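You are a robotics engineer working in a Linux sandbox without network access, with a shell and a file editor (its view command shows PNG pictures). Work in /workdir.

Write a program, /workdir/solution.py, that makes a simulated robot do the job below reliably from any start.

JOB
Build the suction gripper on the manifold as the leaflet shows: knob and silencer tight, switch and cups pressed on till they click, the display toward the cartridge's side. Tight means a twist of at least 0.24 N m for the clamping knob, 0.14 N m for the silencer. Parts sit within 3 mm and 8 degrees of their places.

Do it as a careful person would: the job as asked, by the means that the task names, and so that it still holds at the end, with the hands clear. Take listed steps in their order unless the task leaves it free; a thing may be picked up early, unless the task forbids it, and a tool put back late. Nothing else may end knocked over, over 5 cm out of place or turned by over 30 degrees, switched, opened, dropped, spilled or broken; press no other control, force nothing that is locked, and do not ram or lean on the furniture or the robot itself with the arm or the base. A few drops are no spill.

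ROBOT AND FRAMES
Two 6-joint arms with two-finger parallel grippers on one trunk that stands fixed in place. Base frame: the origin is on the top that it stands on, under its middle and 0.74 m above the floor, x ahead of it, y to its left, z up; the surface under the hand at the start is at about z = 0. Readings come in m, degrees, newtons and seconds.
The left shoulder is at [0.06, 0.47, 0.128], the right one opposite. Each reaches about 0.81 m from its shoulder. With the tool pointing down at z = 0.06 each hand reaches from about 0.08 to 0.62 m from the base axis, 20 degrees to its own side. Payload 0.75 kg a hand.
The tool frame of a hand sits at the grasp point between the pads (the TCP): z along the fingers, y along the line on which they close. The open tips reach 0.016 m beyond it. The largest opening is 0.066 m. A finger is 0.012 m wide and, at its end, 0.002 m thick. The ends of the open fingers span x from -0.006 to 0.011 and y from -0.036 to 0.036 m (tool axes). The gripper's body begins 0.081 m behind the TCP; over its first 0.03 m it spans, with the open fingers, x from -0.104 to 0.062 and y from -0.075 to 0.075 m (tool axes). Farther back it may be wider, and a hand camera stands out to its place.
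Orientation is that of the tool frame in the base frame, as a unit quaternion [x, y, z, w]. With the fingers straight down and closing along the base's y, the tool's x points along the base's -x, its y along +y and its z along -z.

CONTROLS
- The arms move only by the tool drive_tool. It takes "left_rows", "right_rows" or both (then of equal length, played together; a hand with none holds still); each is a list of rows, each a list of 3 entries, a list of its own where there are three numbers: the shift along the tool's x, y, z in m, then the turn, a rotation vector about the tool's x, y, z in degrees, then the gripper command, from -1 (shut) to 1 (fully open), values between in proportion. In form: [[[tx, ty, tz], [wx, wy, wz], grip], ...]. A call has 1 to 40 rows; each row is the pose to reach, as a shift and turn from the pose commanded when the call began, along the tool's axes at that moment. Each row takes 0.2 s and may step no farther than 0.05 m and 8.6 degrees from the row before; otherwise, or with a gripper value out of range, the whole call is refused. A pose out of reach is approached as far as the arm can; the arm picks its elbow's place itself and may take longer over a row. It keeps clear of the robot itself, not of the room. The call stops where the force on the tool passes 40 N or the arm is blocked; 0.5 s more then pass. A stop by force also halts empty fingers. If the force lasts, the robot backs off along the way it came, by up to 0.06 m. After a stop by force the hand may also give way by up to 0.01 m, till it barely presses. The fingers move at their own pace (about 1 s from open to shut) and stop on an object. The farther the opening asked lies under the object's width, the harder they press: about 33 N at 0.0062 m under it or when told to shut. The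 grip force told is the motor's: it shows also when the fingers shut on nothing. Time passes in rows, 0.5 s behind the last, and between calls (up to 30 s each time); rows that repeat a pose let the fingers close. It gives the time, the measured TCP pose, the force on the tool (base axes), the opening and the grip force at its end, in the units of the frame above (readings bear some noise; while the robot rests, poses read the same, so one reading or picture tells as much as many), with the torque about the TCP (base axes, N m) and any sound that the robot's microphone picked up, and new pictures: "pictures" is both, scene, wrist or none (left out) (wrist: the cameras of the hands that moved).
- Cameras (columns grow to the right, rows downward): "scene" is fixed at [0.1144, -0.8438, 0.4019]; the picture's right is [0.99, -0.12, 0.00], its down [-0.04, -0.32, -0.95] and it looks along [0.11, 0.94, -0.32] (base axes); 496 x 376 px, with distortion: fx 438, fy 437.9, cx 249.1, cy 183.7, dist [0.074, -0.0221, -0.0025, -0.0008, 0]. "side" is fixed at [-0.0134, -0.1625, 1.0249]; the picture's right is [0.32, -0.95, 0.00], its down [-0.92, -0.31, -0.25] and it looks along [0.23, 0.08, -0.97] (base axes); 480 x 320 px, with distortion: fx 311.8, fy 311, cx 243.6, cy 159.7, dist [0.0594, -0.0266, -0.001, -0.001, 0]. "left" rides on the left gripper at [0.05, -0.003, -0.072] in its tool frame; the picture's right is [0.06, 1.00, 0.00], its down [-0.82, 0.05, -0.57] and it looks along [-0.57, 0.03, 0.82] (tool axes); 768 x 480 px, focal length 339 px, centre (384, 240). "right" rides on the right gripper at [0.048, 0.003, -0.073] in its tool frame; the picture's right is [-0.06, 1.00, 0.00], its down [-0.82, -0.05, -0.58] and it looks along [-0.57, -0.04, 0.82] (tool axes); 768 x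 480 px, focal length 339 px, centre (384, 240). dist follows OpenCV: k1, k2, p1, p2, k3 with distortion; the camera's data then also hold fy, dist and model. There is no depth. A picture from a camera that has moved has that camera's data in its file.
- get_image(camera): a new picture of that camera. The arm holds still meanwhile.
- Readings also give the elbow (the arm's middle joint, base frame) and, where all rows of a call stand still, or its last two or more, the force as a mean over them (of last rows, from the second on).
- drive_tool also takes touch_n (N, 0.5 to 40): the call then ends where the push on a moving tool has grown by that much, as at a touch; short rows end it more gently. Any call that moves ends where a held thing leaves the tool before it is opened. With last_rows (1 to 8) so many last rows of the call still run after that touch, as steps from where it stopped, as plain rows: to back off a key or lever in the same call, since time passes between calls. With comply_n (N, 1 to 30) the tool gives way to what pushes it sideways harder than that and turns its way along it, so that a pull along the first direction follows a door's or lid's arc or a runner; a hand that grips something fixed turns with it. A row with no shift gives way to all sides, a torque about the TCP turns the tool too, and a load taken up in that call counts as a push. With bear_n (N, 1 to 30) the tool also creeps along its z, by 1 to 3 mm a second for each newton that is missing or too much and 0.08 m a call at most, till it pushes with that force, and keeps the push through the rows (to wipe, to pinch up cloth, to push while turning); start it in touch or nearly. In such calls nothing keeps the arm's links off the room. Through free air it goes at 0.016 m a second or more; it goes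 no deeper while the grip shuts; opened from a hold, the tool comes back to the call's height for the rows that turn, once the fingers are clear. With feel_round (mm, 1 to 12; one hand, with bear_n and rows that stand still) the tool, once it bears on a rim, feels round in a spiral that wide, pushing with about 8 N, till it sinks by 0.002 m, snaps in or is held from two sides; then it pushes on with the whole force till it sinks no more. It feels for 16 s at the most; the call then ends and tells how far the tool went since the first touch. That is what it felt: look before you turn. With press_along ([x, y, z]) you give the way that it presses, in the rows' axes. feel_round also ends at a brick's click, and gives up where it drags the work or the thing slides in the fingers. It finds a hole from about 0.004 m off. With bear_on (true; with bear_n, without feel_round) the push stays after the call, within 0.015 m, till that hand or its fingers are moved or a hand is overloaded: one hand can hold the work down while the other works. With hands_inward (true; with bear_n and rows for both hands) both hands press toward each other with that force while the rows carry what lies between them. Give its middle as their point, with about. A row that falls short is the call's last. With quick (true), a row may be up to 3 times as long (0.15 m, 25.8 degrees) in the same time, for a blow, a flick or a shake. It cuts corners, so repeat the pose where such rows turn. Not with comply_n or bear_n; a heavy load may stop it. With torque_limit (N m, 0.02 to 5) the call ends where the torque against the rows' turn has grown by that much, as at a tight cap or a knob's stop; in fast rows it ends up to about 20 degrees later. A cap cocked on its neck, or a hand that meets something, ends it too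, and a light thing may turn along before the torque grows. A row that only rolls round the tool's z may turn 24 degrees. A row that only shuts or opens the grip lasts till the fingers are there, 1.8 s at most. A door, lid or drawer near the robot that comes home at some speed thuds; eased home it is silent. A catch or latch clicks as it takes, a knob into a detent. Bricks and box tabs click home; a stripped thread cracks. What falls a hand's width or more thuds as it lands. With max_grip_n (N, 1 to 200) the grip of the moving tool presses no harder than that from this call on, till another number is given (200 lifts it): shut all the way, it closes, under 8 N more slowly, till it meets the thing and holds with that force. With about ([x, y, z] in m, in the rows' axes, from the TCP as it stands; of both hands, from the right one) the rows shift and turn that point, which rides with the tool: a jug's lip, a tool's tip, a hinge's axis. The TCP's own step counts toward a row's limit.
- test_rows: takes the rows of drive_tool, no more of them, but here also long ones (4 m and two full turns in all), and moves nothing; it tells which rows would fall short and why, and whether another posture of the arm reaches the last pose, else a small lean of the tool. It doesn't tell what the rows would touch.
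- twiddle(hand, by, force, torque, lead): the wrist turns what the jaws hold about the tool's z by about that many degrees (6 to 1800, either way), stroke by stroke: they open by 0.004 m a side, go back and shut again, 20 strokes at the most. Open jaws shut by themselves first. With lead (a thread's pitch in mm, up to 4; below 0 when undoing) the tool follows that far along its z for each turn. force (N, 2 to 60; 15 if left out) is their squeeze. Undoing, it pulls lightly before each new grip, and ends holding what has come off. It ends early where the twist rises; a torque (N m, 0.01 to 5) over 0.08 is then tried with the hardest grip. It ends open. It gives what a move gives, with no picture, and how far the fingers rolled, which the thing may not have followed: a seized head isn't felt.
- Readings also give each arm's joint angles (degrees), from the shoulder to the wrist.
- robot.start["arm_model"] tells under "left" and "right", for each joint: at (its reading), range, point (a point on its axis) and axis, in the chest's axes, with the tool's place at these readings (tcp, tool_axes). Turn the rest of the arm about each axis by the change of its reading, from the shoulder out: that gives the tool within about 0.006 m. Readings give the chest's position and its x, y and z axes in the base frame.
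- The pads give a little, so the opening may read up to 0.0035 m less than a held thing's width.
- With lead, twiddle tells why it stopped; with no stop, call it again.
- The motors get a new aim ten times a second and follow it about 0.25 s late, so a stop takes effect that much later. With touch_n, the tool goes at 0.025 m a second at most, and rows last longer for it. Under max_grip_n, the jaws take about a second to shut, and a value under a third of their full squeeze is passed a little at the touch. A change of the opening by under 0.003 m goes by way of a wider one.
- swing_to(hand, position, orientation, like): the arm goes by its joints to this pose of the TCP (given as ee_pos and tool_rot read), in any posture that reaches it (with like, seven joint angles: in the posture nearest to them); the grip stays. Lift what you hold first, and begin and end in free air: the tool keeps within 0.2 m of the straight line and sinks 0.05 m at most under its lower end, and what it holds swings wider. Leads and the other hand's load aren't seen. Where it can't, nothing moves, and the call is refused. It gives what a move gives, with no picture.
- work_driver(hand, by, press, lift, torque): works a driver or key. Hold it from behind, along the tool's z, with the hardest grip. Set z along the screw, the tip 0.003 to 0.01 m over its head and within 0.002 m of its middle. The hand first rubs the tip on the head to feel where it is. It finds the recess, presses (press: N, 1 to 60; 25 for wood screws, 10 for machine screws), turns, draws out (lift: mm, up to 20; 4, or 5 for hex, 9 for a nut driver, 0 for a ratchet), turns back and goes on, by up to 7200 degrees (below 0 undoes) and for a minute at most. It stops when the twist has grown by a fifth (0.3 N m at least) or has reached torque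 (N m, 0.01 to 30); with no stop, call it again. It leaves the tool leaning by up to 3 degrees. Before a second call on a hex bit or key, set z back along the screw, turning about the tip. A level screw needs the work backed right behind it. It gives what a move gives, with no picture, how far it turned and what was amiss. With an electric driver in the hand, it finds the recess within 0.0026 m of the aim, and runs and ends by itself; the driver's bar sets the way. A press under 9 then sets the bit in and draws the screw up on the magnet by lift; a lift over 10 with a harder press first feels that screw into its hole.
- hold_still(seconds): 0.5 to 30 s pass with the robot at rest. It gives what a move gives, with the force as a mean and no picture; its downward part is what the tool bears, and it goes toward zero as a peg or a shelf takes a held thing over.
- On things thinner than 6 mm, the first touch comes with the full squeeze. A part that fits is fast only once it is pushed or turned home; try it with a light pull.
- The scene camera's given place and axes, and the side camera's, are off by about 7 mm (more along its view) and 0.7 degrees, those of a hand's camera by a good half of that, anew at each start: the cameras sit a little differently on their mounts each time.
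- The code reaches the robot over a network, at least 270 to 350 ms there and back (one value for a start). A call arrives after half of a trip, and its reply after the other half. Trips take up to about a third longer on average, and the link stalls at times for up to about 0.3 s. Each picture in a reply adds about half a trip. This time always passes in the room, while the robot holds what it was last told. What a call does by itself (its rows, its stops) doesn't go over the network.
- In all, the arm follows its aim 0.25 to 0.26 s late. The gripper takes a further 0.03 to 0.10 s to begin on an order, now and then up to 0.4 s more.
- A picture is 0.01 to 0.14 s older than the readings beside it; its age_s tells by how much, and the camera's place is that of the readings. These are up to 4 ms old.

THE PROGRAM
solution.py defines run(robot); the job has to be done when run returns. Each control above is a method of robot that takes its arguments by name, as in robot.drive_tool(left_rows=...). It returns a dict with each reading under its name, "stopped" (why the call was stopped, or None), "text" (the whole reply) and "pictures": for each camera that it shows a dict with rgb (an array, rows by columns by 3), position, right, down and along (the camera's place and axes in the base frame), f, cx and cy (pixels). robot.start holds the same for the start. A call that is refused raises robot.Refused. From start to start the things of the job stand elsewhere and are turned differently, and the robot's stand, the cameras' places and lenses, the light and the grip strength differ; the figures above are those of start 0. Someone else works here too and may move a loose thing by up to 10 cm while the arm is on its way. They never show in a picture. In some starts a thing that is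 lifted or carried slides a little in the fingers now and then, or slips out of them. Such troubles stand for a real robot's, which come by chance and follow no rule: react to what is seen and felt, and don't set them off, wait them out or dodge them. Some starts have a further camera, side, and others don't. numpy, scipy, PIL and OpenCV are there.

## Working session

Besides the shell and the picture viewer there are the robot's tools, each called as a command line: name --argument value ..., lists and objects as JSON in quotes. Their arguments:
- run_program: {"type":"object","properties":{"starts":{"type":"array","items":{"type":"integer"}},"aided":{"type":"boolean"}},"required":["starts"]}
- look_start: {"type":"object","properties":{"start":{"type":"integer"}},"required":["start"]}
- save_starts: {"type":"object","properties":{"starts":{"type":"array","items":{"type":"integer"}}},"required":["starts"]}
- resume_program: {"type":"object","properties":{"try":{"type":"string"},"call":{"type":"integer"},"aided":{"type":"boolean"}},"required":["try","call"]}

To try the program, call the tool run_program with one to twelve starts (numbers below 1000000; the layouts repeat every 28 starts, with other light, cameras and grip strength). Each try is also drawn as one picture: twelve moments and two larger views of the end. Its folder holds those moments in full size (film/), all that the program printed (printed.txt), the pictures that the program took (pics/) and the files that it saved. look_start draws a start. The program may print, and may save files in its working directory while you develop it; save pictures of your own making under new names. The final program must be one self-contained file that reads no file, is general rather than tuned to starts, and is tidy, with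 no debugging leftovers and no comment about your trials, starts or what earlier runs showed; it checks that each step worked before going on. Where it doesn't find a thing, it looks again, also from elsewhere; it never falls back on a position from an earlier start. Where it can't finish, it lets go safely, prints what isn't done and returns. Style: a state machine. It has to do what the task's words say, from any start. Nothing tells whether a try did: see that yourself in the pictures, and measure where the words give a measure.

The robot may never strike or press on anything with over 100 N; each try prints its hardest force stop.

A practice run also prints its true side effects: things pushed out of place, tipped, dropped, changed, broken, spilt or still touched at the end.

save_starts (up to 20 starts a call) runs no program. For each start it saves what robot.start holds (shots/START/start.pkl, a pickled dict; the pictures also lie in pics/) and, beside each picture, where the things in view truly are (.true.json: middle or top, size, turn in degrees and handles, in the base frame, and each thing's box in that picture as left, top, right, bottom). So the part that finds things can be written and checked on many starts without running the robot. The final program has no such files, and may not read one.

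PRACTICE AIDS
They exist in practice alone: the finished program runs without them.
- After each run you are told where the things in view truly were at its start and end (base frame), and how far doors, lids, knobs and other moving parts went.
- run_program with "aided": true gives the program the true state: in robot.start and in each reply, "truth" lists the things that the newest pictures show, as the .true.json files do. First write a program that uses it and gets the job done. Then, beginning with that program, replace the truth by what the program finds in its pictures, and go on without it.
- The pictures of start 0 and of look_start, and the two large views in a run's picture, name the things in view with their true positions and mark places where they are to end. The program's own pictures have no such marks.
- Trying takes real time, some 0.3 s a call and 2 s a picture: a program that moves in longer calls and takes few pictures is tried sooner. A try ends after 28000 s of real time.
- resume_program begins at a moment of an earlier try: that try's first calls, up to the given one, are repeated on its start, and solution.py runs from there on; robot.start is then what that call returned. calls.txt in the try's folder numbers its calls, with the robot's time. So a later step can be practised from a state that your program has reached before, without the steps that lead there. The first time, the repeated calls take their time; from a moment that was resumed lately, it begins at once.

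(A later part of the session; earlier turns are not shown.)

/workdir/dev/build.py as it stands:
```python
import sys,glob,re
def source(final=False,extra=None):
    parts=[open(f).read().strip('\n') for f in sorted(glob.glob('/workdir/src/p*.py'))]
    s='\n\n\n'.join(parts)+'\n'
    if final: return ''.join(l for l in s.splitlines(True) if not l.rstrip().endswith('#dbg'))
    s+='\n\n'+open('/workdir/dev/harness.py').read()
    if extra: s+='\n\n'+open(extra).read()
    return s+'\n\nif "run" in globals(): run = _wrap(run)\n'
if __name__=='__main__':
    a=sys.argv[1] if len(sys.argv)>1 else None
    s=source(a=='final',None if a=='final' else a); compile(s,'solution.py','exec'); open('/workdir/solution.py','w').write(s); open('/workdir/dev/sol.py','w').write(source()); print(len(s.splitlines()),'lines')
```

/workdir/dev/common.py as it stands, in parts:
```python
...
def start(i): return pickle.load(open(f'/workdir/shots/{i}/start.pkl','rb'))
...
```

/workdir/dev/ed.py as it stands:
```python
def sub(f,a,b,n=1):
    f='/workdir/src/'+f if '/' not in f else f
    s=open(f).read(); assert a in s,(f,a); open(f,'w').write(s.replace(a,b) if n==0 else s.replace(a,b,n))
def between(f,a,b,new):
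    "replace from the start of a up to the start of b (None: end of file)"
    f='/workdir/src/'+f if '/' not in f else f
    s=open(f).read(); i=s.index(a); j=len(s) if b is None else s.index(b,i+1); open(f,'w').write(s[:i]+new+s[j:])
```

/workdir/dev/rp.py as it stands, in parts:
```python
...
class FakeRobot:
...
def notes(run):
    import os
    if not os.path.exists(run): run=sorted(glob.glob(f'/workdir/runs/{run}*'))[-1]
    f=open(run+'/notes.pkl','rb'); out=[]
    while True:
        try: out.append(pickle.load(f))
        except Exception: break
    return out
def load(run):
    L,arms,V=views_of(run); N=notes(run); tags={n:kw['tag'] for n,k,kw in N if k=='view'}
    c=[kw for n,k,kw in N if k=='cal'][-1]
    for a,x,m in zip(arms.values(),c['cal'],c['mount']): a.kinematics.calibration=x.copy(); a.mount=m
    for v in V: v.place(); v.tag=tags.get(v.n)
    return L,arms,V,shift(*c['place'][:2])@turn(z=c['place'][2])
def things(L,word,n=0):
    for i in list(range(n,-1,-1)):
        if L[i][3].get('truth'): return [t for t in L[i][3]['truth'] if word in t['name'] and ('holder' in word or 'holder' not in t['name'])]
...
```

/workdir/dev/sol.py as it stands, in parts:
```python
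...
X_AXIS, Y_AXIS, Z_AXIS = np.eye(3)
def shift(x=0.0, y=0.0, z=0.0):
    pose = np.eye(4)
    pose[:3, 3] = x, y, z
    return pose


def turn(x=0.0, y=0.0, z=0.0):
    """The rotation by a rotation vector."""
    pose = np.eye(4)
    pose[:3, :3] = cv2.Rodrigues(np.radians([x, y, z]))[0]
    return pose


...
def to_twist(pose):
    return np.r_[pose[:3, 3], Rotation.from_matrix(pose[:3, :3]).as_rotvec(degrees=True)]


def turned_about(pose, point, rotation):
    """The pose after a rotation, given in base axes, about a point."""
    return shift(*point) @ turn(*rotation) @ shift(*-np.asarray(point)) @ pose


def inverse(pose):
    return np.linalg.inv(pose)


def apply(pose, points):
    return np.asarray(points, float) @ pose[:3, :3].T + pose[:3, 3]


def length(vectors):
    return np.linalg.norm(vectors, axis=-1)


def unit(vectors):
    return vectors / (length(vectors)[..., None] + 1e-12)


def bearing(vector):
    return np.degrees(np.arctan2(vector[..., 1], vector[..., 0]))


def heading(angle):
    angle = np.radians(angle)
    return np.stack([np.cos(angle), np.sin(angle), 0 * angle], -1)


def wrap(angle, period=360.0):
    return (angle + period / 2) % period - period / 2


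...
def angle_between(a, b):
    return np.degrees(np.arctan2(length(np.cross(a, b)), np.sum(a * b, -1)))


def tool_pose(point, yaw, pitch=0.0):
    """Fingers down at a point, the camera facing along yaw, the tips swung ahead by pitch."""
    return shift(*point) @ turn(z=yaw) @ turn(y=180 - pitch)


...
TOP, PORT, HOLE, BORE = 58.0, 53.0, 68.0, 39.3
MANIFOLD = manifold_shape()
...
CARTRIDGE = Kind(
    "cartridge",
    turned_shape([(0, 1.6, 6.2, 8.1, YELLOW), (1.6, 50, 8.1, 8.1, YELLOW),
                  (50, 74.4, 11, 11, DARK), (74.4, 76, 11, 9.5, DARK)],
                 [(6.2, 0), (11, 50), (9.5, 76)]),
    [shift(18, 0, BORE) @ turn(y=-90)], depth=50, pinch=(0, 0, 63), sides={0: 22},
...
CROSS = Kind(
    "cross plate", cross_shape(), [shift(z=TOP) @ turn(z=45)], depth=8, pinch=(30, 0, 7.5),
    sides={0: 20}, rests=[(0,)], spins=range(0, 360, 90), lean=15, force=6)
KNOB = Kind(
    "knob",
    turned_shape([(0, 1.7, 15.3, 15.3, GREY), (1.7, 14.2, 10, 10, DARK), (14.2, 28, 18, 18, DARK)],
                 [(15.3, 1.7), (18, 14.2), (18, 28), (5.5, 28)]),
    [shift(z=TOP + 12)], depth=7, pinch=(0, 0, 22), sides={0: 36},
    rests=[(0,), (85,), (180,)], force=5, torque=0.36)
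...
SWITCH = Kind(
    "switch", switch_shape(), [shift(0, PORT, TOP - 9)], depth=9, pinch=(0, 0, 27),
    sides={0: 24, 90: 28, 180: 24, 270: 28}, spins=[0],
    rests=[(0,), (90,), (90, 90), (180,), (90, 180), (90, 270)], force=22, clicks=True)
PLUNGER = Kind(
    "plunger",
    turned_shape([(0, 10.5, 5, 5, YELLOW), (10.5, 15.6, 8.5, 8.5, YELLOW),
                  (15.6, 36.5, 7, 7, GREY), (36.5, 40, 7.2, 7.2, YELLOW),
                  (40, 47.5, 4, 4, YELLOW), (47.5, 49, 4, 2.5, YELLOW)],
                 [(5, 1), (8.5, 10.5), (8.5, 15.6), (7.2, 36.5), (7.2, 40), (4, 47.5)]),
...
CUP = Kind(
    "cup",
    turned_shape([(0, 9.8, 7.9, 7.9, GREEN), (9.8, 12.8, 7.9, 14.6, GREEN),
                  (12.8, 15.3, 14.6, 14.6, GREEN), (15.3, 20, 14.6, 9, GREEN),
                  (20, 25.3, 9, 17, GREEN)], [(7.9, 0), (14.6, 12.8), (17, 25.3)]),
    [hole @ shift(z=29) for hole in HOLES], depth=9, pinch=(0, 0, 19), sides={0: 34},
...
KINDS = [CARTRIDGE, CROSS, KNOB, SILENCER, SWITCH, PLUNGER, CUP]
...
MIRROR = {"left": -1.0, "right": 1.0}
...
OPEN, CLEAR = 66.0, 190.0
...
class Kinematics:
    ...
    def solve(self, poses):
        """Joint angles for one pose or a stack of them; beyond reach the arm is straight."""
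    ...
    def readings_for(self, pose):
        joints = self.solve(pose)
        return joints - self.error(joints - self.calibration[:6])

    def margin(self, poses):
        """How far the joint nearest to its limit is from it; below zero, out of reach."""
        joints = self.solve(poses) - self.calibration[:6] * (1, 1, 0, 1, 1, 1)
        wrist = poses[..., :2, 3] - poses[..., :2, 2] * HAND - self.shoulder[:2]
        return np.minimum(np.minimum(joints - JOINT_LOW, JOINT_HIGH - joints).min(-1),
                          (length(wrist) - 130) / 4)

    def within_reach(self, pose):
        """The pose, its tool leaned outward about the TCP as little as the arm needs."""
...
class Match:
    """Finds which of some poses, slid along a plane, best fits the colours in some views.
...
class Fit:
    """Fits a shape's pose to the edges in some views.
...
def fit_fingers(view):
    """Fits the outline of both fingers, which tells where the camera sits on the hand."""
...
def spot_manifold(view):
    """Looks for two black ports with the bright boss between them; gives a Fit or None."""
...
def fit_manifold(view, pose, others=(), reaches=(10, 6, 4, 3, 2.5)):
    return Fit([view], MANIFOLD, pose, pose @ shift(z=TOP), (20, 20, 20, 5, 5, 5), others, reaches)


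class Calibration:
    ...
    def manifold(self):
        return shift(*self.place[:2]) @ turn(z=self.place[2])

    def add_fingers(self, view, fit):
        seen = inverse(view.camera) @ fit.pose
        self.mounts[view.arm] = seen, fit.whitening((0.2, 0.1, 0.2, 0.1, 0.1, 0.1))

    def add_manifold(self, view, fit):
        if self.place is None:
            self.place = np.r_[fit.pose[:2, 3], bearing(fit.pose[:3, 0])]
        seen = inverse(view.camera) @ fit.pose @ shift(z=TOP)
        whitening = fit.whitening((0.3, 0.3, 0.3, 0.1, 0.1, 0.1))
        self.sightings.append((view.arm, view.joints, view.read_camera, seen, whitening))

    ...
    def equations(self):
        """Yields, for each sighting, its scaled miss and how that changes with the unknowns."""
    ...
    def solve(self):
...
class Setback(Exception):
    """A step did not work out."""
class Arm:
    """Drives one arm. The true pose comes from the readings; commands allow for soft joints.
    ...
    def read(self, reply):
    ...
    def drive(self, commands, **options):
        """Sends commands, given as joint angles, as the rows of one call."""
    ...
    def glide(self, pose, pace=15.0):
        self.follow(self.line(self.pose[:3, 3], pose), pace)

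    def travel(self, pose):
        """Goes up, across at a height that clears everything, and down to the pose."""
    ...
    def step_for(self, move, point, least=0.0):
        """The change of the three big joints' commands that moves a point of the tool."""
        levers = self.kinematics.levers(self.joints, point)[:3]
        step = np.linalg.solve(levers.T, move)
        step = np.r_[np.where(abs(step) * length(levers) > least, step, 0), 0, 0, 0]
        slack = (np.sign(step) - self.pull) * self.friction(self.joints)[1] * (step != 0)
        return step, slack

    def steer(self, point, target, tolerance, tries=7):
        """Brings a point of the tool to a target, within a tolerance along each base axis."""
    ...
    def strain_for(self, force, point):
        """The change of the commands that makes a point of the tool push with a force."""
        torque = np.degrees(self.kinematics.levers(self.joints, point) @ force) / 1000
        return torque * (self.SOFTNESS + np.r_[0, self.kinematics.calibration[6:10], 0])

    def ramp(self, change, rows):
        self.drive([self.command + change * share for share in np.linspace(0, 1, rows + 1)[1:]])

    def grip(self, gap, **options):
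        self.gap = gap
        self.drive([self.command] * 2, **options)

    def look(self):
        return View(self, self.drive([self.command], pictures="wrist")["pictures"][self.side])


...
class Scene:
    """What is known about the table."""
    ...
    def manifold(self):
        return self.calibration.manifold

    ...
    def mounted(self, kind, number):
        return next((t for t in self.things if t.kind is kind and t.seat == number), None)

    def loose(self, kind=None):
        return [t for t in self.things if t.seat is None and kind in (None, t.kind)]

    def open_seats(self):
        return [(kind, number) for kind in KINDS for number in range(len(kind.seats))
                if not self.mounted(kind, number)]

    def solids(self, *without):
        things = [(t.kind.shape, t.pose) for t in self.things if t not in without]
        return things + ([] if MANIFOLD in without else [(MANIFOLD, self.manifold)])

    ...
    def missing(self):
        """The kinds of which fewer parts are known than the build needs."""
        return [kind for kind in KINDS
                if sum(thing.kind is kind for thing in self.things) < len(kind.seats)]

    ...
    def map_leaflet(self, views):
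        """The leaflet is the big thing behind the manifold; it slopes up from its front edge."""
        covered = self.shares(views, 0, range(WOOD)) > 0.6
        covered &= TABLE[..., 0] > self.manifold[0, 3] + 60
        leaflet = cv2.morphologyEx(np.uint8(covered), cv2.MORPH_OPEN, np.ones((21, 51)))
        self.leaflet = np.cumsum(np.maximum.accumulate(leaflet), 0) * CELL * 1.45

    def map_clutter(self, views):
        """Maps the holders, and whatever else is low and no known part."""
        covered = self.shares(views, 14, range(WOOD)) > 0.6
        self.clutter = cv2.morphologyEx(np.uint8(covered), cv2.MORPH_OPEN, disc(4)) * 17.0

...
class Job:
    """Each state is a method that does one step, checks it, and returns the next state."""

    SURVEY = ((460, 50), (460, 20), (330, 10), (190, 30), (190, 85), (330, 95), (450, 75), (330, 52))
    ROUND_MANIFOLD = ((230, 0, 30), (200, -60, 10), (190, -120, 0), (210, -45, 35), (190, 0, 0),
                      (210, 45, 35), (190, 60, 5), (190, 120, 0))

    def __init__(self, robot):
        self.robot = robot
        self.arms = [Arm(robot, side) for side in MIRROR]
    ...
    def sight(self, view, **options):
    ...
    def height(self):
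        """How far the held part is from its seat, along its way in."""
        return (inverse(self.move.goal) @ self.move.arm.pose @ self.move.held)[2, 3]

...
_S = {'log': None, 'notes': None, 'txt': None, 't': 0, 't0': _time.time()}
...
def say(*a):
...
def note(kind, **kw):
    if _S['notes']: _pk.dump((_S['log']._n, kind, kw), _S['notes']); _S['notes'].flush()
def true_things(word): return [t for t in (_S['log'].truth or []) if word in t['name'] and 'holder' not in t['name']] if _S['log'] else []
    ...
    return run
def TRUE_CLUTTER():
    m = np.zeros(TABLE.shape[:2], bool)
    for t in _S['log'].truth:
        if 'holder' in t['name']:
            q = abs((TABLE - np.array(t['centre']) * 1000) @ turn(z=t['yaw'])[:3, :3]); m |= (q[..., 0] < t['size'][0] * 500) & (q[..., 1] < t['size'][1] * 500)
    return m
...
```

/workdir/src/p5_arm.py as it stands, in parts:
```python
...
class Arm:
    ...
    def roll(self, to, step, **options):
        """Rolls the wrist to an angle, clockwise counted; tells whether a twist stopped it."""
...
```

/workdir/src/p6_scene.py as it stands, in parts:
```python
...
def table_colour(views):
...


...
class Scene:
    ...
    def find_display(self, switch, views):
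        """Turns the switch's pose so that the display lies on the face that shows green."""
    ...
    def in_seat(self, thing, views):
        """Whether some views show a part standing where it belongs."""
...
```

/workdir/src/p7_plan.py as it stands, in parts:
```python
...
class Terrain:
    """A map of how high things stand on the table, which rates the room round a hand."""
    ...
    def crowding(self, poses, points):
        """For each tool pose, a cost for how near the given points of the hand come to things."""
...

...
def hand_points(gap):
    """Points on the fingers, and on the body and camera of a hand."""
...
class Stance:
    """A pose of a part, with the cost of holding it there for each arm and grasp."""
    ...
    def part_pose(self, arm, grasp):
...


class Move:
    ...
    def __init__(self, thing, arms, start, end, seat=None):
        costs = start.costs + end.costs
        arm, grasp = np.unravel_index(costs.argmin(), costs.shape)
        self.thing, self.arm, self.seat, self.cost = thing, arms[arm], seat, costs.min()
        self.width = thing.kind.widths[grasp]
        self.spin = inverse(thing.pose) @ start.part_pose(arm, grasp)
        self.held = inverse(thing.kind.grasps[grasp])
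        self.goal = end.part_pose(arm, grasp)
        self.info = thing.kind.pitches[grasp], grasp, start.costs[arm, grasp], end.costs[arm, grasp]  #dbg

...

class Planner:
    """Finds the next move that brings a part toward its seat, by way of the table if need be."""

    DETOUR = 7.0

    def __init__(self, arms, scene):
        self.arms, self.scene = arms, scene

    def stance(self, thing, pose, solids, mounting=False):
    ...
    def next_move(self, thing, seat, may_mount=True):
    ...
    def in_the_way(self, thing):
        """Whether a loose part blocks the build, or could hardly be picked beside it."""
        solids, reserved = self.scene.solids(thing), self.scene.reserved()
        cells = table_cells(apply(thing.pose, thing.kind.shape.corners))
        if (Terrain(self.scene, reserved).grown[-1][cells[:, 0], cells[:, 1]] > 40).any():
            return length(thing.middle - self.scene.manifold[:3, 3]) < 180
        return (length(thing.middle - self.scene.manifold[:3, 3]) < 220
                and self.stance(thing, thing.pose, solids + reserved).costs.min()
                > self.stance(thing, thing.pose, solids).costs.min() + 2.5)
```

```bash
cd /workdir/dev && cat > ../src/p8_job.py <<'E'
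# ---------------------------------------------------------------- the state machine


class Job:
    """Each state is a method that does one step, checks it, and returns the next state."""

    SURVEY = ((540, 50, -90), (460, 70, 45), (300, 70, -45), (180, 120, -45), (180, 80, 45),
              (160, 30, 0), (220, 20, -45), (420, 20, 45), (380, 10, 45), (380, -10, 90))
    ROUND_MANIFOLD = ((230, 0, 30), (200, -60, 10), (190, -120, 0), (210, -45, 35), (190, 0, 0),
                      (210, 45, 35), (190, 60, 5), (190, 120, 0))
    PATIENCE = 7

    def __init__(self, robot):
        self.robot = robot
        self.arms = [Arm(robot, side) for side in MIRROR]
        self.scene = Scene(self.arms)
        self.planner = Planner(self.arms, self.scene)
        self.arm, self.move, self.views = None, None, []
        self.surveys = self.setbacks = 0

    def run(self, state=None):
        state = state or self.survey
        while state:
            checkpoint(self, state)  #dbg
            try:
                state = state()
            except (Setback, self.robot.Refused) as setback:
                print(f"Setback: {setback}.")
                say('SETBACK', setback)  #dbg
                self.setbacks += 1
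                state = self.recover if self.setbacks < self.PATIENCE + 5 else None
        for kind, number in self.scene.open_seats():
            print(f"Not done: {kind.name} {number + 1} of {len(kind.seats)} is not mounted.")

    # -- looking round

    def use(self, arm):
        """Makes an arm the working one, and parks the other on its own side."""
        if self.arm is not arm:
            other = self.arms[1 - self.arms.index(arm)]
            other.travel(self.overhead(other, 300, 0))
            self.arm = arm

    def overhead(self, arm, radius, azimuth, yaw=0):
        kinematics = arm.kinematics
        x, y, _ = kinematics.shoulder + heading(kinematics.sign * azimuth) * radius
        return kinematics.within_reach(tool_pose((x, y, 230), kinematics.sign * (azimuth + yaw)))

    def look_at(self, target, viewpoints):
        """Yields pictures of a target, clear of the fingers, from the viewpoints in reach."""
        kinematics = self.arm.kinematics
        azimuth = bearing(target - kinematics.shoulder)
        terrain, hand = Terrain(self.scene, self.scene.solids()), np.concatenate(hand_points(OPEN))
        for distance, yaw, pitch in viewpoints:
            pose = (tool_pose(target, azimuth + yaw, pitch) @ turn(y=-22) @ shift(z=-distance)
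                    @ turn(y=22) @ shift(-48, 0, 73))
            for lean in range(0, 60, 2):
                leaned = turned_about(pose, target, -lean * heading(azimuth + 90))
                leaned[2, 3] = max(leaned[2, 3], 150)
                if (kinematics.margin(leaned) > 1 and leaned[2, 2] < -0.7
                        and terrain.crowding(leaned[None], hand) == 0):
                    self.arm.travel(leaned)
                    yield self.arm.look()
                    break

    def survey(self):
        """Both hands take pictures of the whole table, from other angles at each new try."""
        self.views = []
        for arm in self.arms:
            self.use(arm)
            arm.gap = OPEN
            for radius, azimuth, yaw in self.SURVEY:
                arm.travel(self.overhead(arm, radius, azimuth, wrap(yaw + 80 * self.surveys, 240)))
                self.views.append(arm.look())
                note('view', tag='survey')  #dbg
        self.surveys += 1
        return self.search if self.arm.wood is not None else self.calibrate

    def calibrate(self):
        scene, calibration = self.scene, self.scene.calibration
        for arm in self.arms:
            fits = {view: fit_fingers(view) for view in self.views if view.arm is arm}
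            calibration.add_fingers(*max(fits.items(), key=lambda item: item[1].quality))
        calibration.solve()
        for view in self.views:
            view.place()
            if fit := spot_manifold(view):
                calibration.add_manifold(view, fit)
        say('spotted', [s[0].side for s in calibration.sightings])  #dbg
        if not calibration.sightings:
            return self.survey if self.surveys < 3 else self.finish
        calibration.solve()
        for arm in reversed(self.arms):
            self.use(arm)
            for view in self.look_at(apply(scene.manifold, Z_AXIS * TOP), self.ROUND_MANIFOLD):
                note('view', tag='calib')  #dbg
                self.views.append(view)
                fit = fit_manifold(view, scene.manifold, reaches=(14, 10, 6, 4, 3, 2.5))
                if fit.quality > 0.62 or (fit := spot_manifold(view)):
                    calibration.add_manifold(view, fit)
                    calibration.solve()
        say('calibrated', [s[0].side[0] for s in calibration.sightings], calibration.place, np.array([length(m) for m, _ in calibration.equations()]).round(1))  #dbg
        note('cal', place=calibration.place, cal=[a.kinematics.calibration for a in self.arms], mount=[a.mount for a in self.arms])  #dbg
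        for view in self.views:
            view.place()
        for arm in self.arms:
            arm.wood = table_colour([view for view in self.views if view.arm is arm])
        scene.map_leaflet(self.views)
        return self.search

    def search(self):
        self.scene.search(self.views)
        self.scene.map_clutter(self.views)
        TRUE_COMPARE(self.scene)  #dbg
        if not self.scene.missing():
            self.surveys = 0
        return self.choose

    def look_near(self):
        """Looks for a lost thing round the place where it last was."""
        place = self.move.thing.middle * (1, 1, 0)
        self.scene.search(list(self.look_at(place, [(300, yaw, 0) for yaw in (-130, -45, 45, 130)])))
        TRUE_COMPARE(self.scene)  #dbg
        return self.choose

    def inspect(self):
        """Looks at the switch from the side until it is clear where its display is."""
        switch, views = self.scene.loose(SWITCH)[0], []
        self.use(min(self.arms, key=lambda arm: length(arm.kinematics.shoulder - switch.middle)))
        for view in self.look_at(switch.middle, [(230, yaw, 25) for yaw in (0, 70, 140, -70, -140)]):
            views.append(view)
            if self.scene.sight(switch, [view], 12):
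                self.scene.find_display(switch, views)
                if switch.side_known and len(views) > 1:
                    break
        if not switch.side_known:
            self.scene.things.remove(switch)
            raise Setback("the switch's display was not seen")
        return self.choose

    def choose(self):
        """Plans the next move, in the order of the leaflet."""
        scene, planner, self.move = self.scene, self.planner, None
        if not scene.open_seats():
            return self.review
        kind, number = scene.open_seats()[0]
        if self.setbacks < self.PATIENCE and scene.missing():
            if self.surveys < (2 if scene.loose(kind) else 4):
                return self.survey
        if self.setbacks >= self.PATIENCE or not scene.loose(kind):
            return self.finish
        if not all(thing.side_known for thing in scene.loose(kind)):
            return self.inspect
        blockers = (thing for thing in scene.loose() if thing.kind is not kind
                    and not scene.mounted(CROSS, 0) and planner.in_the_way(thing))
        if blocker := next(blockers, None):
            self.move = planner.next_move(blocker, 0, may_mount=False)
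        else:
            moves = [planner.next_move(thing, number) for thing in scene.loose(kind)]
            self.move = min(moves, key=lambda move: move.cost)
        say('PLAN', self.move.thing.kind.name, self.move.arm.side, 'seat', self.move.seat, 'cost', self.move.cost, np.array(self.move.info), 'from', self.move.thing.middle, 'to', self.move.goal[:3, 3])  #dbg
        return self.reach

    # -- picking and carrying

    def sighted(self, reach):
        """Looks at the thing that is to be picked; forgets it if it is no longer there."""
        if not self.scene.sight(self.move.thing, [self.arm.look()], reach):
            self.scene.things.remove(self.move.thing)
            raise Setback(f"the {self.move.kind.name} is not where it was")

    def reach(self):
        move, arm, thing = self.move, self.move.arm, self.move.thing
        self.use(arm)
        arm.gap = OPEN
        arm.travel(shift(z=75) @ move.grasp_pose)
        self.sighted(16)
        top = apply(thing.pose, move.kind.shape.corners)[:, 2].max()
        above = shift(z=top + 22 - move.grasp_pose[2, 3])
        arm.gap = move.width + Stance.PLAY
        arm.glide(above @ move.grasp_pose)
        self.sighted(8)
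        arm.steer(move.pinch, apply(above @ move.grasp_pose, move.pinch), (2, 2, 4))
        return self.grasp

    def grasp(self):
        move, arm, thing = self.move, self.arm, self.move.thing
        arm.glide(shift(z=3) @ move.grasp_pose, 10)
        self.sighted(5)
        arm.steer(move.pinch, apply(move.grasp_pose, move.pinch), (0.9, 0.9, 1.3))
        move.origin = thing.pose @ move.spin
        move.held = inverse(arm.pose) @ move.origin
        move.held[1, 3] -= move.pinch[1]
        arm.grip(0, max_grip_n=200)
        say('gripped', arm.opening, move.width)  #dbg
        if not -4.5 < arm.opening - move.width < 1:
            raise Setback(f"the fingers did not close well on the {move.kind.name}")
        move.holding = True
        self.find_held(arm.look())
        return self.carry

    def find_held(self, view):
        """Sees how the part sits in the fingers, in which it may have slid."""
        move, shape = self.move, self.move.kind.shape
        if view.opening < move.width / 2:
            raise Setback(f"the {move.kind.name} slipped out of the fingers")
        frame, pose = view.tool @ shift(*move.pinch), view.tool @ move.held
        fit = Fit([view], shape, pose, frame, (1.5, 0.7, 1, 0.6, 0.6, 1.5), (), (8, 5, 3, 2))
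        poses = [frame @ shift(z=slide) @ turn(y=tilt) @ inverse(frame) @ pose
                 for tilt in (0, -7, 7, -14, 14) for slide in (0, -3, 3, 6, 10)]
        match = Match([view], shape, poses, 6, normal=unit(view.eye - frame[:3, 3]))
        slid = Fit([view], shape, match.pose, frame, (2, 1, 3, 1, 4, 1.5), (), (8, 5, 3, 2))
        say('held', fit.quality, fit.count, fit.twist, 'slid', match.merit, slid.quality, to_twist(inverse(frame) @ slid.pose @ inverse(pose) @ frame), 'open', view.opening)  #dbg
        note('view', tag='held', things=[(move.kind.name, fit.pose), (move.kind.name, slid.pose)], prior=pose)  #dbg
        if slid.quality > fit.quality + 0.15:
            fit = slid
        if fit.quality > 0.4:
            move.held = inverse(view.tool) @ fit.pose
        move.thing.pose = view.tool @ move.held
        TRUE_REPORT(self.scene, move.thing)  #dbg

    def carry(self):
        move, arm = self.move, self.arm
        arm.glide(shift(z=25) @ arm.pose, 10)
        arm.travel(move.tool_at(move.depth + 25))
        return self.set_down if move.seat is None else self.align

    def set_down(self):
        move, arm = self.move, self.arm
        self.find_held(arm.look())
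        arm.glide(move.tool_at(5), 8)
        arm.steer(move.foot, move.goal[:3, 3] - Z_AXIS * 0.7, (5, 5, 0.9), tries=3)
        move.thing.pose = shift(*(apply(arm.pose, move.foot) - move.goal[:3, 3])[:2]) @ move.goal
        return self.release

    # -- mounting

    def aim(self):
        """Sees the held part and its seat in one picture."""
        move, scene, kind = self.move, self.scene, self.move.kind
        view = self.arm.look()
        self.find_held(view)
        shape, pose, seat = MANIFOLD, scene.manifold, kind.seats[move.seat]
        cross = kind in (KNOB, PLUNGER, CUP) and scene.mounted(CROSS, 0)
        if cross:
            shape, pose, seat = CROSS.shape, cross.pose, inverse(CROSS.seats[0]) @ seat
        fit = Fit([view], shape, pose, shift(*apply(pose @ seat, Z_AXIS * kind.depth)),
                  (2, 2, 1, 0.4, 0.4, 1), scene.solids(cross or MANIFOLD), (8, 5, 3, 2))
        say('base', fit.quality, fit.count, fit.twist)  #dbg
        note('view', tag='base', things=[('cross plate' if cross else 'manifold', fit.pose)])  #dbg
        seat = (fit.pose if fit.quality > 0.4 else pose) @ seat
        spin = bearing((inverse(seat) @ move.goal)[:3, 0])
        move.goal = seat @ turn(z=spin if kind.is_round else 90 * round(spin / 90))

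    def align(self):
        move, arm = self.move, self.arm
        way = abs(move.goal[:3, 2])
        self.aim()
        arm.glide(move.tool_at(move.depth + 8), 6)
        arm.steer(move.foot, apply(move.goal, Z_AXIS * (move.depth + 7)), 1.2 + 1.5 * way)
        self.aim()
        miss = arm.steer(move.foot, apply(move.goal, Z_AXIS * (move.depth + 3)), 0.5 + way)
        self.report('aligned')  #dbg
        if length(miss * (1 - way)) > 2:
            raise Setback(f"the {move.kind.name} did not come in line with its seat")
        return self.insert

    def report(self, text):  #dbg
        say(text, to_twist(inverse(self.move.goal) @ self.arm.pose @ self.move.held), 'F', self.arm.force, 'open', self.arm.opening)  #dbg

    def height(self):
        """How far the held part is from its seat, along its way in."""
        return apply(inverse(self.move.goal) @ self.arm.pose, self.move.foot)[2]

    def push(self, distance, force, rows=3):
        """Sends the held part on toward its seat, and adds a force to that."""
        arm, foot, way = self.arm, self.move.foot, -self.move.goal[:3, 2]
        change = sum(arm.step_for(way * distance, foot, 0.4)) + arm.strain_for(way * force, foot)
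        arm.ramp(change, rows)
        self.report('pushed %.1f %.1f' % (distance, force))  #dbg

    def wiggle(self, force):
        """Pushes the part's foot round to all sides, so that it slips off a rim."""
        move, arm = self.move, self.arm
        ways = heading(np.arange(10) * 45.0) @ move.goal[:3, :3].T
        strains = [arm.strain_for(way * force, move.foot) for way in ways]
        arm.drive([*(arm.command + strains), arm.command])
        self.report('wiggled')  #dbg

    def insert(self):
        move, kind = self.move, self.move.kind
        self.arm.heard = ""
        self.push(self.height() - move.depth + 6, 2, 4)
        if kind.torque:
            self.wiggle(2.5)
            return self.screw
        for force in (2.5, 4, 5.5):
            if self.height() > move.depth - 3.5 and "snap" not in self.arm.heard:
                self.wiggle(force)
        if self.height() > move.depth - 2 and not kind.clicks:
            raise Setback(f"the {kind.name} did not find its way in")
        return self.slide if kind is CARTRIDGE else self.press

    def slide(self):
        """Slides the cartridge along its bore, shaking it free where it jams."""
        move, arm, jams = self.move, self.arm, 0
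        while (before := self.height()) > 4:
            target = move.tool_at(max(0, before - 12))
            change = arm.kinematics.readings_for(target) - arm.kinematics.readings_for(arm.pose)
            arm.ramp(change * (0.5 if jams else 1), 3)
            self.report('slid')  #dbg
            if self.height() > before - 2:
                self.wiggle(5)
            jams = jams + 1 if self.height() > before - 2 else 0
            if jams > 3:
                raise Setback("the cartridge jammed in its bore")
        return self.press

    def press(self):
        """Presses the part home, harder step by step, and checks how deep it sits."""
        arm, kind = self.arm, self.move.kind
        if kind is not CARTRIDGE:
            self.push(kind.depth - 6, 0, 2)
        relaxed = arm.command
        for _ in range(round(kind.force / 5)):
            self.push(0, 5, 2)
            if "snap" in arm.heard:
                break
            if kind.clicks or self.height() > 3:
                self.wiggle(3)
        arm.ramp(relaxed - arm.command, 3)
        self.report('eased')  #dbg
        if "snap" not in arm.heard if kind.clicks else self.height() > 4:
            raise Setback(f"the {kind.name} did not go home")
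        return self.release

    def screw(self):
        """Runs the part down stroke by stroke with a light grip, then tightens it slowly."""
        move, arm, kind = self.move, self.arm, self.move.kind
        snug, pads = False, Z_AXIS * move.pinch[2]
        arm.grip(0, max_grip_n=15)
        arm.roll(-150, 20)
        for _ in range(14):
            if snug and arm.roll(-30, 3, torque_limit=kind.torque):
                return self.release
            snug = arm.roll(150, 15, torque_limit=0.1)
            arm.grip(move.width + 8)
            arm.roll(-150, 23)
            arm.steer(pads, apply(move.goal, kind.pinch + Z_AXIS * 2), (1.2, 1.2, 2.5), tries=4)
            arm.grip(0, max_grip_n=200 if snug else 15)
            if arm.opening < move.width - 5:
                raise Setback(f"the {kind.name} has left its thread")
        raise Setback(f"the {kind.name} did not get tight")

    def release(self):
        move, arm, thing = self.move, self.arm, self.move.thing
        if move.seat is not None:
            seat = self.scene.seat(move.kind, move.seat)
            thing.seat, thing.pose = move.seat, shift(*move.goal[:3, 3] - seat[:3, 3]) @ seat
        move.holding = False
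        arm.grip(move.width + Stance.PLAY)
        self.report('let go')  #dbg
        arm.glide(shift(z=65) @ arm.pose)
        return self.check

    def check(self):
        """Looks whether the part has stayed where it was put."""
        thing = self.move.thing
        self.arm.grip(OPEN)
        if thing.seat is None:
            self.sighted(12)
        elif self.scene.in_seat(thing, [self.arm.look()]):
            self.setbacks = 0
        TRUE_REPORT(self.scene, thing)  #dbg
        return self.choose

    # -- setbacks and the end

    def recover(self):
        """Backs a held part out to try again or put it back; else lifts the empty hand clear."""
        move, arm, scene = self.move, self.arm, self.scene
        if move and move.holding and arm.opening > 4:
            move.tries += 1
            if length(apply(arm.pose, move.foot) - move.goal[:3, 3]) < move.depth + 20:
                arm.glide(shift(*move.way * (move.depth + 15 - self.height())) @ arm.pose, 8)
            if move.tries > 1:
                move.goal, move.seat = move.origin, None
            return self.carry
        arm.grip(max(arm.opening, move.width + Stance.PLAY if move else OPEN))
        arm.travel(shift(z=max(0, CLEAR - arm.pose[2, 3])) @ arm.pose)
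        arm.gap = OPEN
        if move and move.holding:
            move.thing.pose, move.holding = arm.pose @ move.held, False
            scene.things.remove(move.thing)
        return self.look_near if move and move.thing not in scene.things else self.choose

    def review(self):
        top = apply(self.scene.manifold, Z_AXIS * 90)
        for view in self.look_at(top, [(260, yaw, 30) for yaw in (-50, 0, 50)]):
            for thing in self.scene.things:
                self.scene.in_seat(thing, [view])
            note('view', tag='final')  #dbg
        return self.finish

    def finish(self):
        self.arm.travel(self.overhead(self.arm, 300, 0))


def run(robot):
    Job(robot).run()
E
python3 - <<'E'
from ed import *
between('p7_plan.py','        self.width = thing','class Planner','''        self.kind, self.width = thing.kind, thing.kind.widths[grasp]
        self.origin, self.goal = start.part_pose(arm, grasp), end.part_pose(arm, grasp)
        self.spin = inverse(thing.pose) @ self.origin
        self.held = inverse(thing.kind.grasps[grasp])
        self.holding, self.tries = False, 0
        self.info = thing.kind.pitches[grasp], grasp, start.costs[arm, grasp], end.costs[arm, grasp]  #dbg

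    @property
    def grasp_pose(self):
        return self.thing.pose @ self.spin @ inverse(self.held)

    @property
    def pinch(self):
        return apply(self.held, self.kind.pinch)

    @property
    def foot(self):
        return self.held[:3, 3]

    @property
    def way(self):
        return Z_AXIS if self.seat is None else self.goal[:3, 2]

    @property
    def depth(self):
        return 0 if self.seat is None else self.kind.depth

    def tool_at(self, height):
        """The tool's pose that holds the part so far short of its goal."""
        return shift(*self.way * height) @ self.goal @ inverse(self.held)


''')
between('/workdir/dev/harness.py','def TRUE_CLUTTER',None,'''import io as _io, zlib as _zl
class _P(_pk.Pickler):
    def persistent_id(s, o):
        if isinstance(o, Kind): return ('k', KINDS.index(o))
        if isinstance(o, (_Log, View)): return ('robot', 0)
        if isinstance(o, type) and o in (Job, Arm, Kinematics, Scene, Planner, Calibration, Thing, Move, Shape, Piece): return ('g', o.__name__)
class _U(_pk.Unpickler):
    def persistent_load(s, p): return KINDS[p[1]] if p[0] == 'k' else globals()[p[1]] if p[0] == 'g' else _S['log']
def checkpoint(job, state):
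    say('STATE', state.__name__, job.move and job.move.kind.name)
    b = _io.BytesIO(); _P(b).dump(job); note('state', name=state.__name__, job=_zl.compress(b.getvalue(), 1))
def thaw(blob): return _U(_io.BytesIO(_zl.decompress(blob))).load()
def _offset(scene):
    m = np.round((scene.manifold[:2, 3] - (30, 0)) / 50) * 50 + (30, 0)
    return shift(*m) @ inverse(scene.manifold)
def TRUE_COMPARE(scene):
    say('THINGS', ' '.join('%s(%.0f,%.0f,%.0f|%.0f)' % (t.kind.name[:3], *apply(_offset(scene), t.middle), angle_between(t.pose[:3, 2], Z_AXIS)) for t in scene.loose()), 'missing', [k.name for k in scene.missing()])
def TRUE_REPORT(scene, thing):
    T = true_things(thing.kind.name)
    if not T: return
    pose = _offset(scene) @ (scene.seat(thing.kind, thing.seat) if thing.seat is not None else thing.pose); mid = apply(pose, thing.kind.shape.middle)
    t = min(T, key=lambda t: length(np.array(t['centre']) * 1000 - mid))
    say('TRUTH' if thing.seat is not None else '  truth', thing.kind.name, (np.array(t['centre']) * 1000 - mid).round(1), 'yaw', t['yaw'], 'tilt', t.get('tilt', 0), 'mine', angle_between(pose[:3, 2], Z_AXIS))
''')
between('/workdir/dev/build.py',"if __name__",None,'''if __name__=='__main__':
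    a=sys.argv[1] if len(sys.argv)>1 else None
    if a=='resume':   # build.py resume RUN CALL [exp.py]
        import pickle,base64
        f=open(sorted(glob.glob(f'/workdir/runs/{sys.argv[2]}'))[-1]+'/notes.pkl','rb'); N=[]
        while True:
            try: N.append(pickle.load(f))
            except Exception: break
        st=[kw for n,k,kw in N if k=='state' and n==int(sys.argv[3])][0]
        body=open(sys.argv[4]).read() if len(sys.argv)>4 else f"def go(job): job.run(job.{st['name']})"
        open('/tmp/resume.py','w').write(f"import base64\\n{body}\\ndef run(robot):\\n    go(thaw(base64.b64decode({base64.b64encode(st['job'])!r})))\\n"); a='/tmp/resume.py'; print(st['name'])
    s=source(a=='final',None if a=='final' else a); compile(s,'solution.py','exec'); open('/workdir/solution.py','w').write(s); open('/workdir/dev/sol.py','w').write(source()); print(len(s.splitlines()),'lines')
''')
E
python3 build.py; cat > t19.py <<'E'
# offline dry run of search + choose
from rp import *
import sys,time
for run in sys.argv[1:]:
    L,arms,V,M=load(run); V=[v for v in V if v.tag in('survey','calib')] or V[:32]
    job=Job(FakeRobot(L[0][3])); job.arms[:]=arms.values(); sc=job.scene; sc.calibration.place=np.r_[M[:2,3],bearing(M[:3,0])]
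    for a in job.arms: a.wood=table_colour([v for v in V if v.arm is a])
    S.say=lambda *a: a[0] in ('THINGS','PLAN','display') and print(*a)
    t=time.time(); job.views=V; sc.map_leaflet(V); job.search(); print(time.time()-t); sc.find_display(sc.loose(SWITCH)[0],V); print(job.choose(),time.time()-t)
    job.arm=job.arms[0]; b=S._io.BytesIO(); S._P(b).dump(job); z=S._zl.compress(b.getvalue(),1); print(len(z),thaw(z).scene.things[0].kind.name)
E
python3 t19.py 008_start19 009_start8
```

```text
1828 lines
THINGS cup(449,-13,14|0) cup(270,58,13|0) cup(252,-193,14|0) cup(200,-257,13|0) cro(401,257,5|0) sil(467,120,13|89) swi(281,420,22|0) car(217,275,24|87) plu(525,46,8|93) plu(286,-30,24|0) plu(414,-273,7|95) plu(450,-342,25|0) kno(345,-50,13|0) missing []
20.615591049194336
display [-2.8  -2.59  0.   -0.3 ]
PLAN cup right seat None cost 7.148524309872788 [ 7.5  50.    0.09  0.02] from [446.27 -14.34  13.68] to [172.  84.   0.]
<bound method Job.reach of <sol.Job object at 0x7f68b9f36a50>> 21.563360452651978
1517028 cup
THINGS cup(238,-49,13|0) cup(416,53,13|0) cup(194,-265,13|0) cup(62,-146,14|0) cro(350,186,6|0) swi(69,103,22|0) sil(143,118,34|0) plu(383,-151,26|0) plu(283,-109,25|0) car(302,102,10|87) plu(167,-65,26|0) plu(138,61,25|0) kno(213,19,13|0) missing []
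21.900408029556274
display [-1.84 -2.87  1.21 -0.65]
PLAN cup right seat None cost 7.071412918195835 [ 0.   48.    0.02  0.  ] from [239.22 -48.76  13.35] to [ 128. -112.    0.]
<bound method Job.reach of <sol.Job object at 0x7f68a0c93250>> 22.966201066970825
1686420 cup
```

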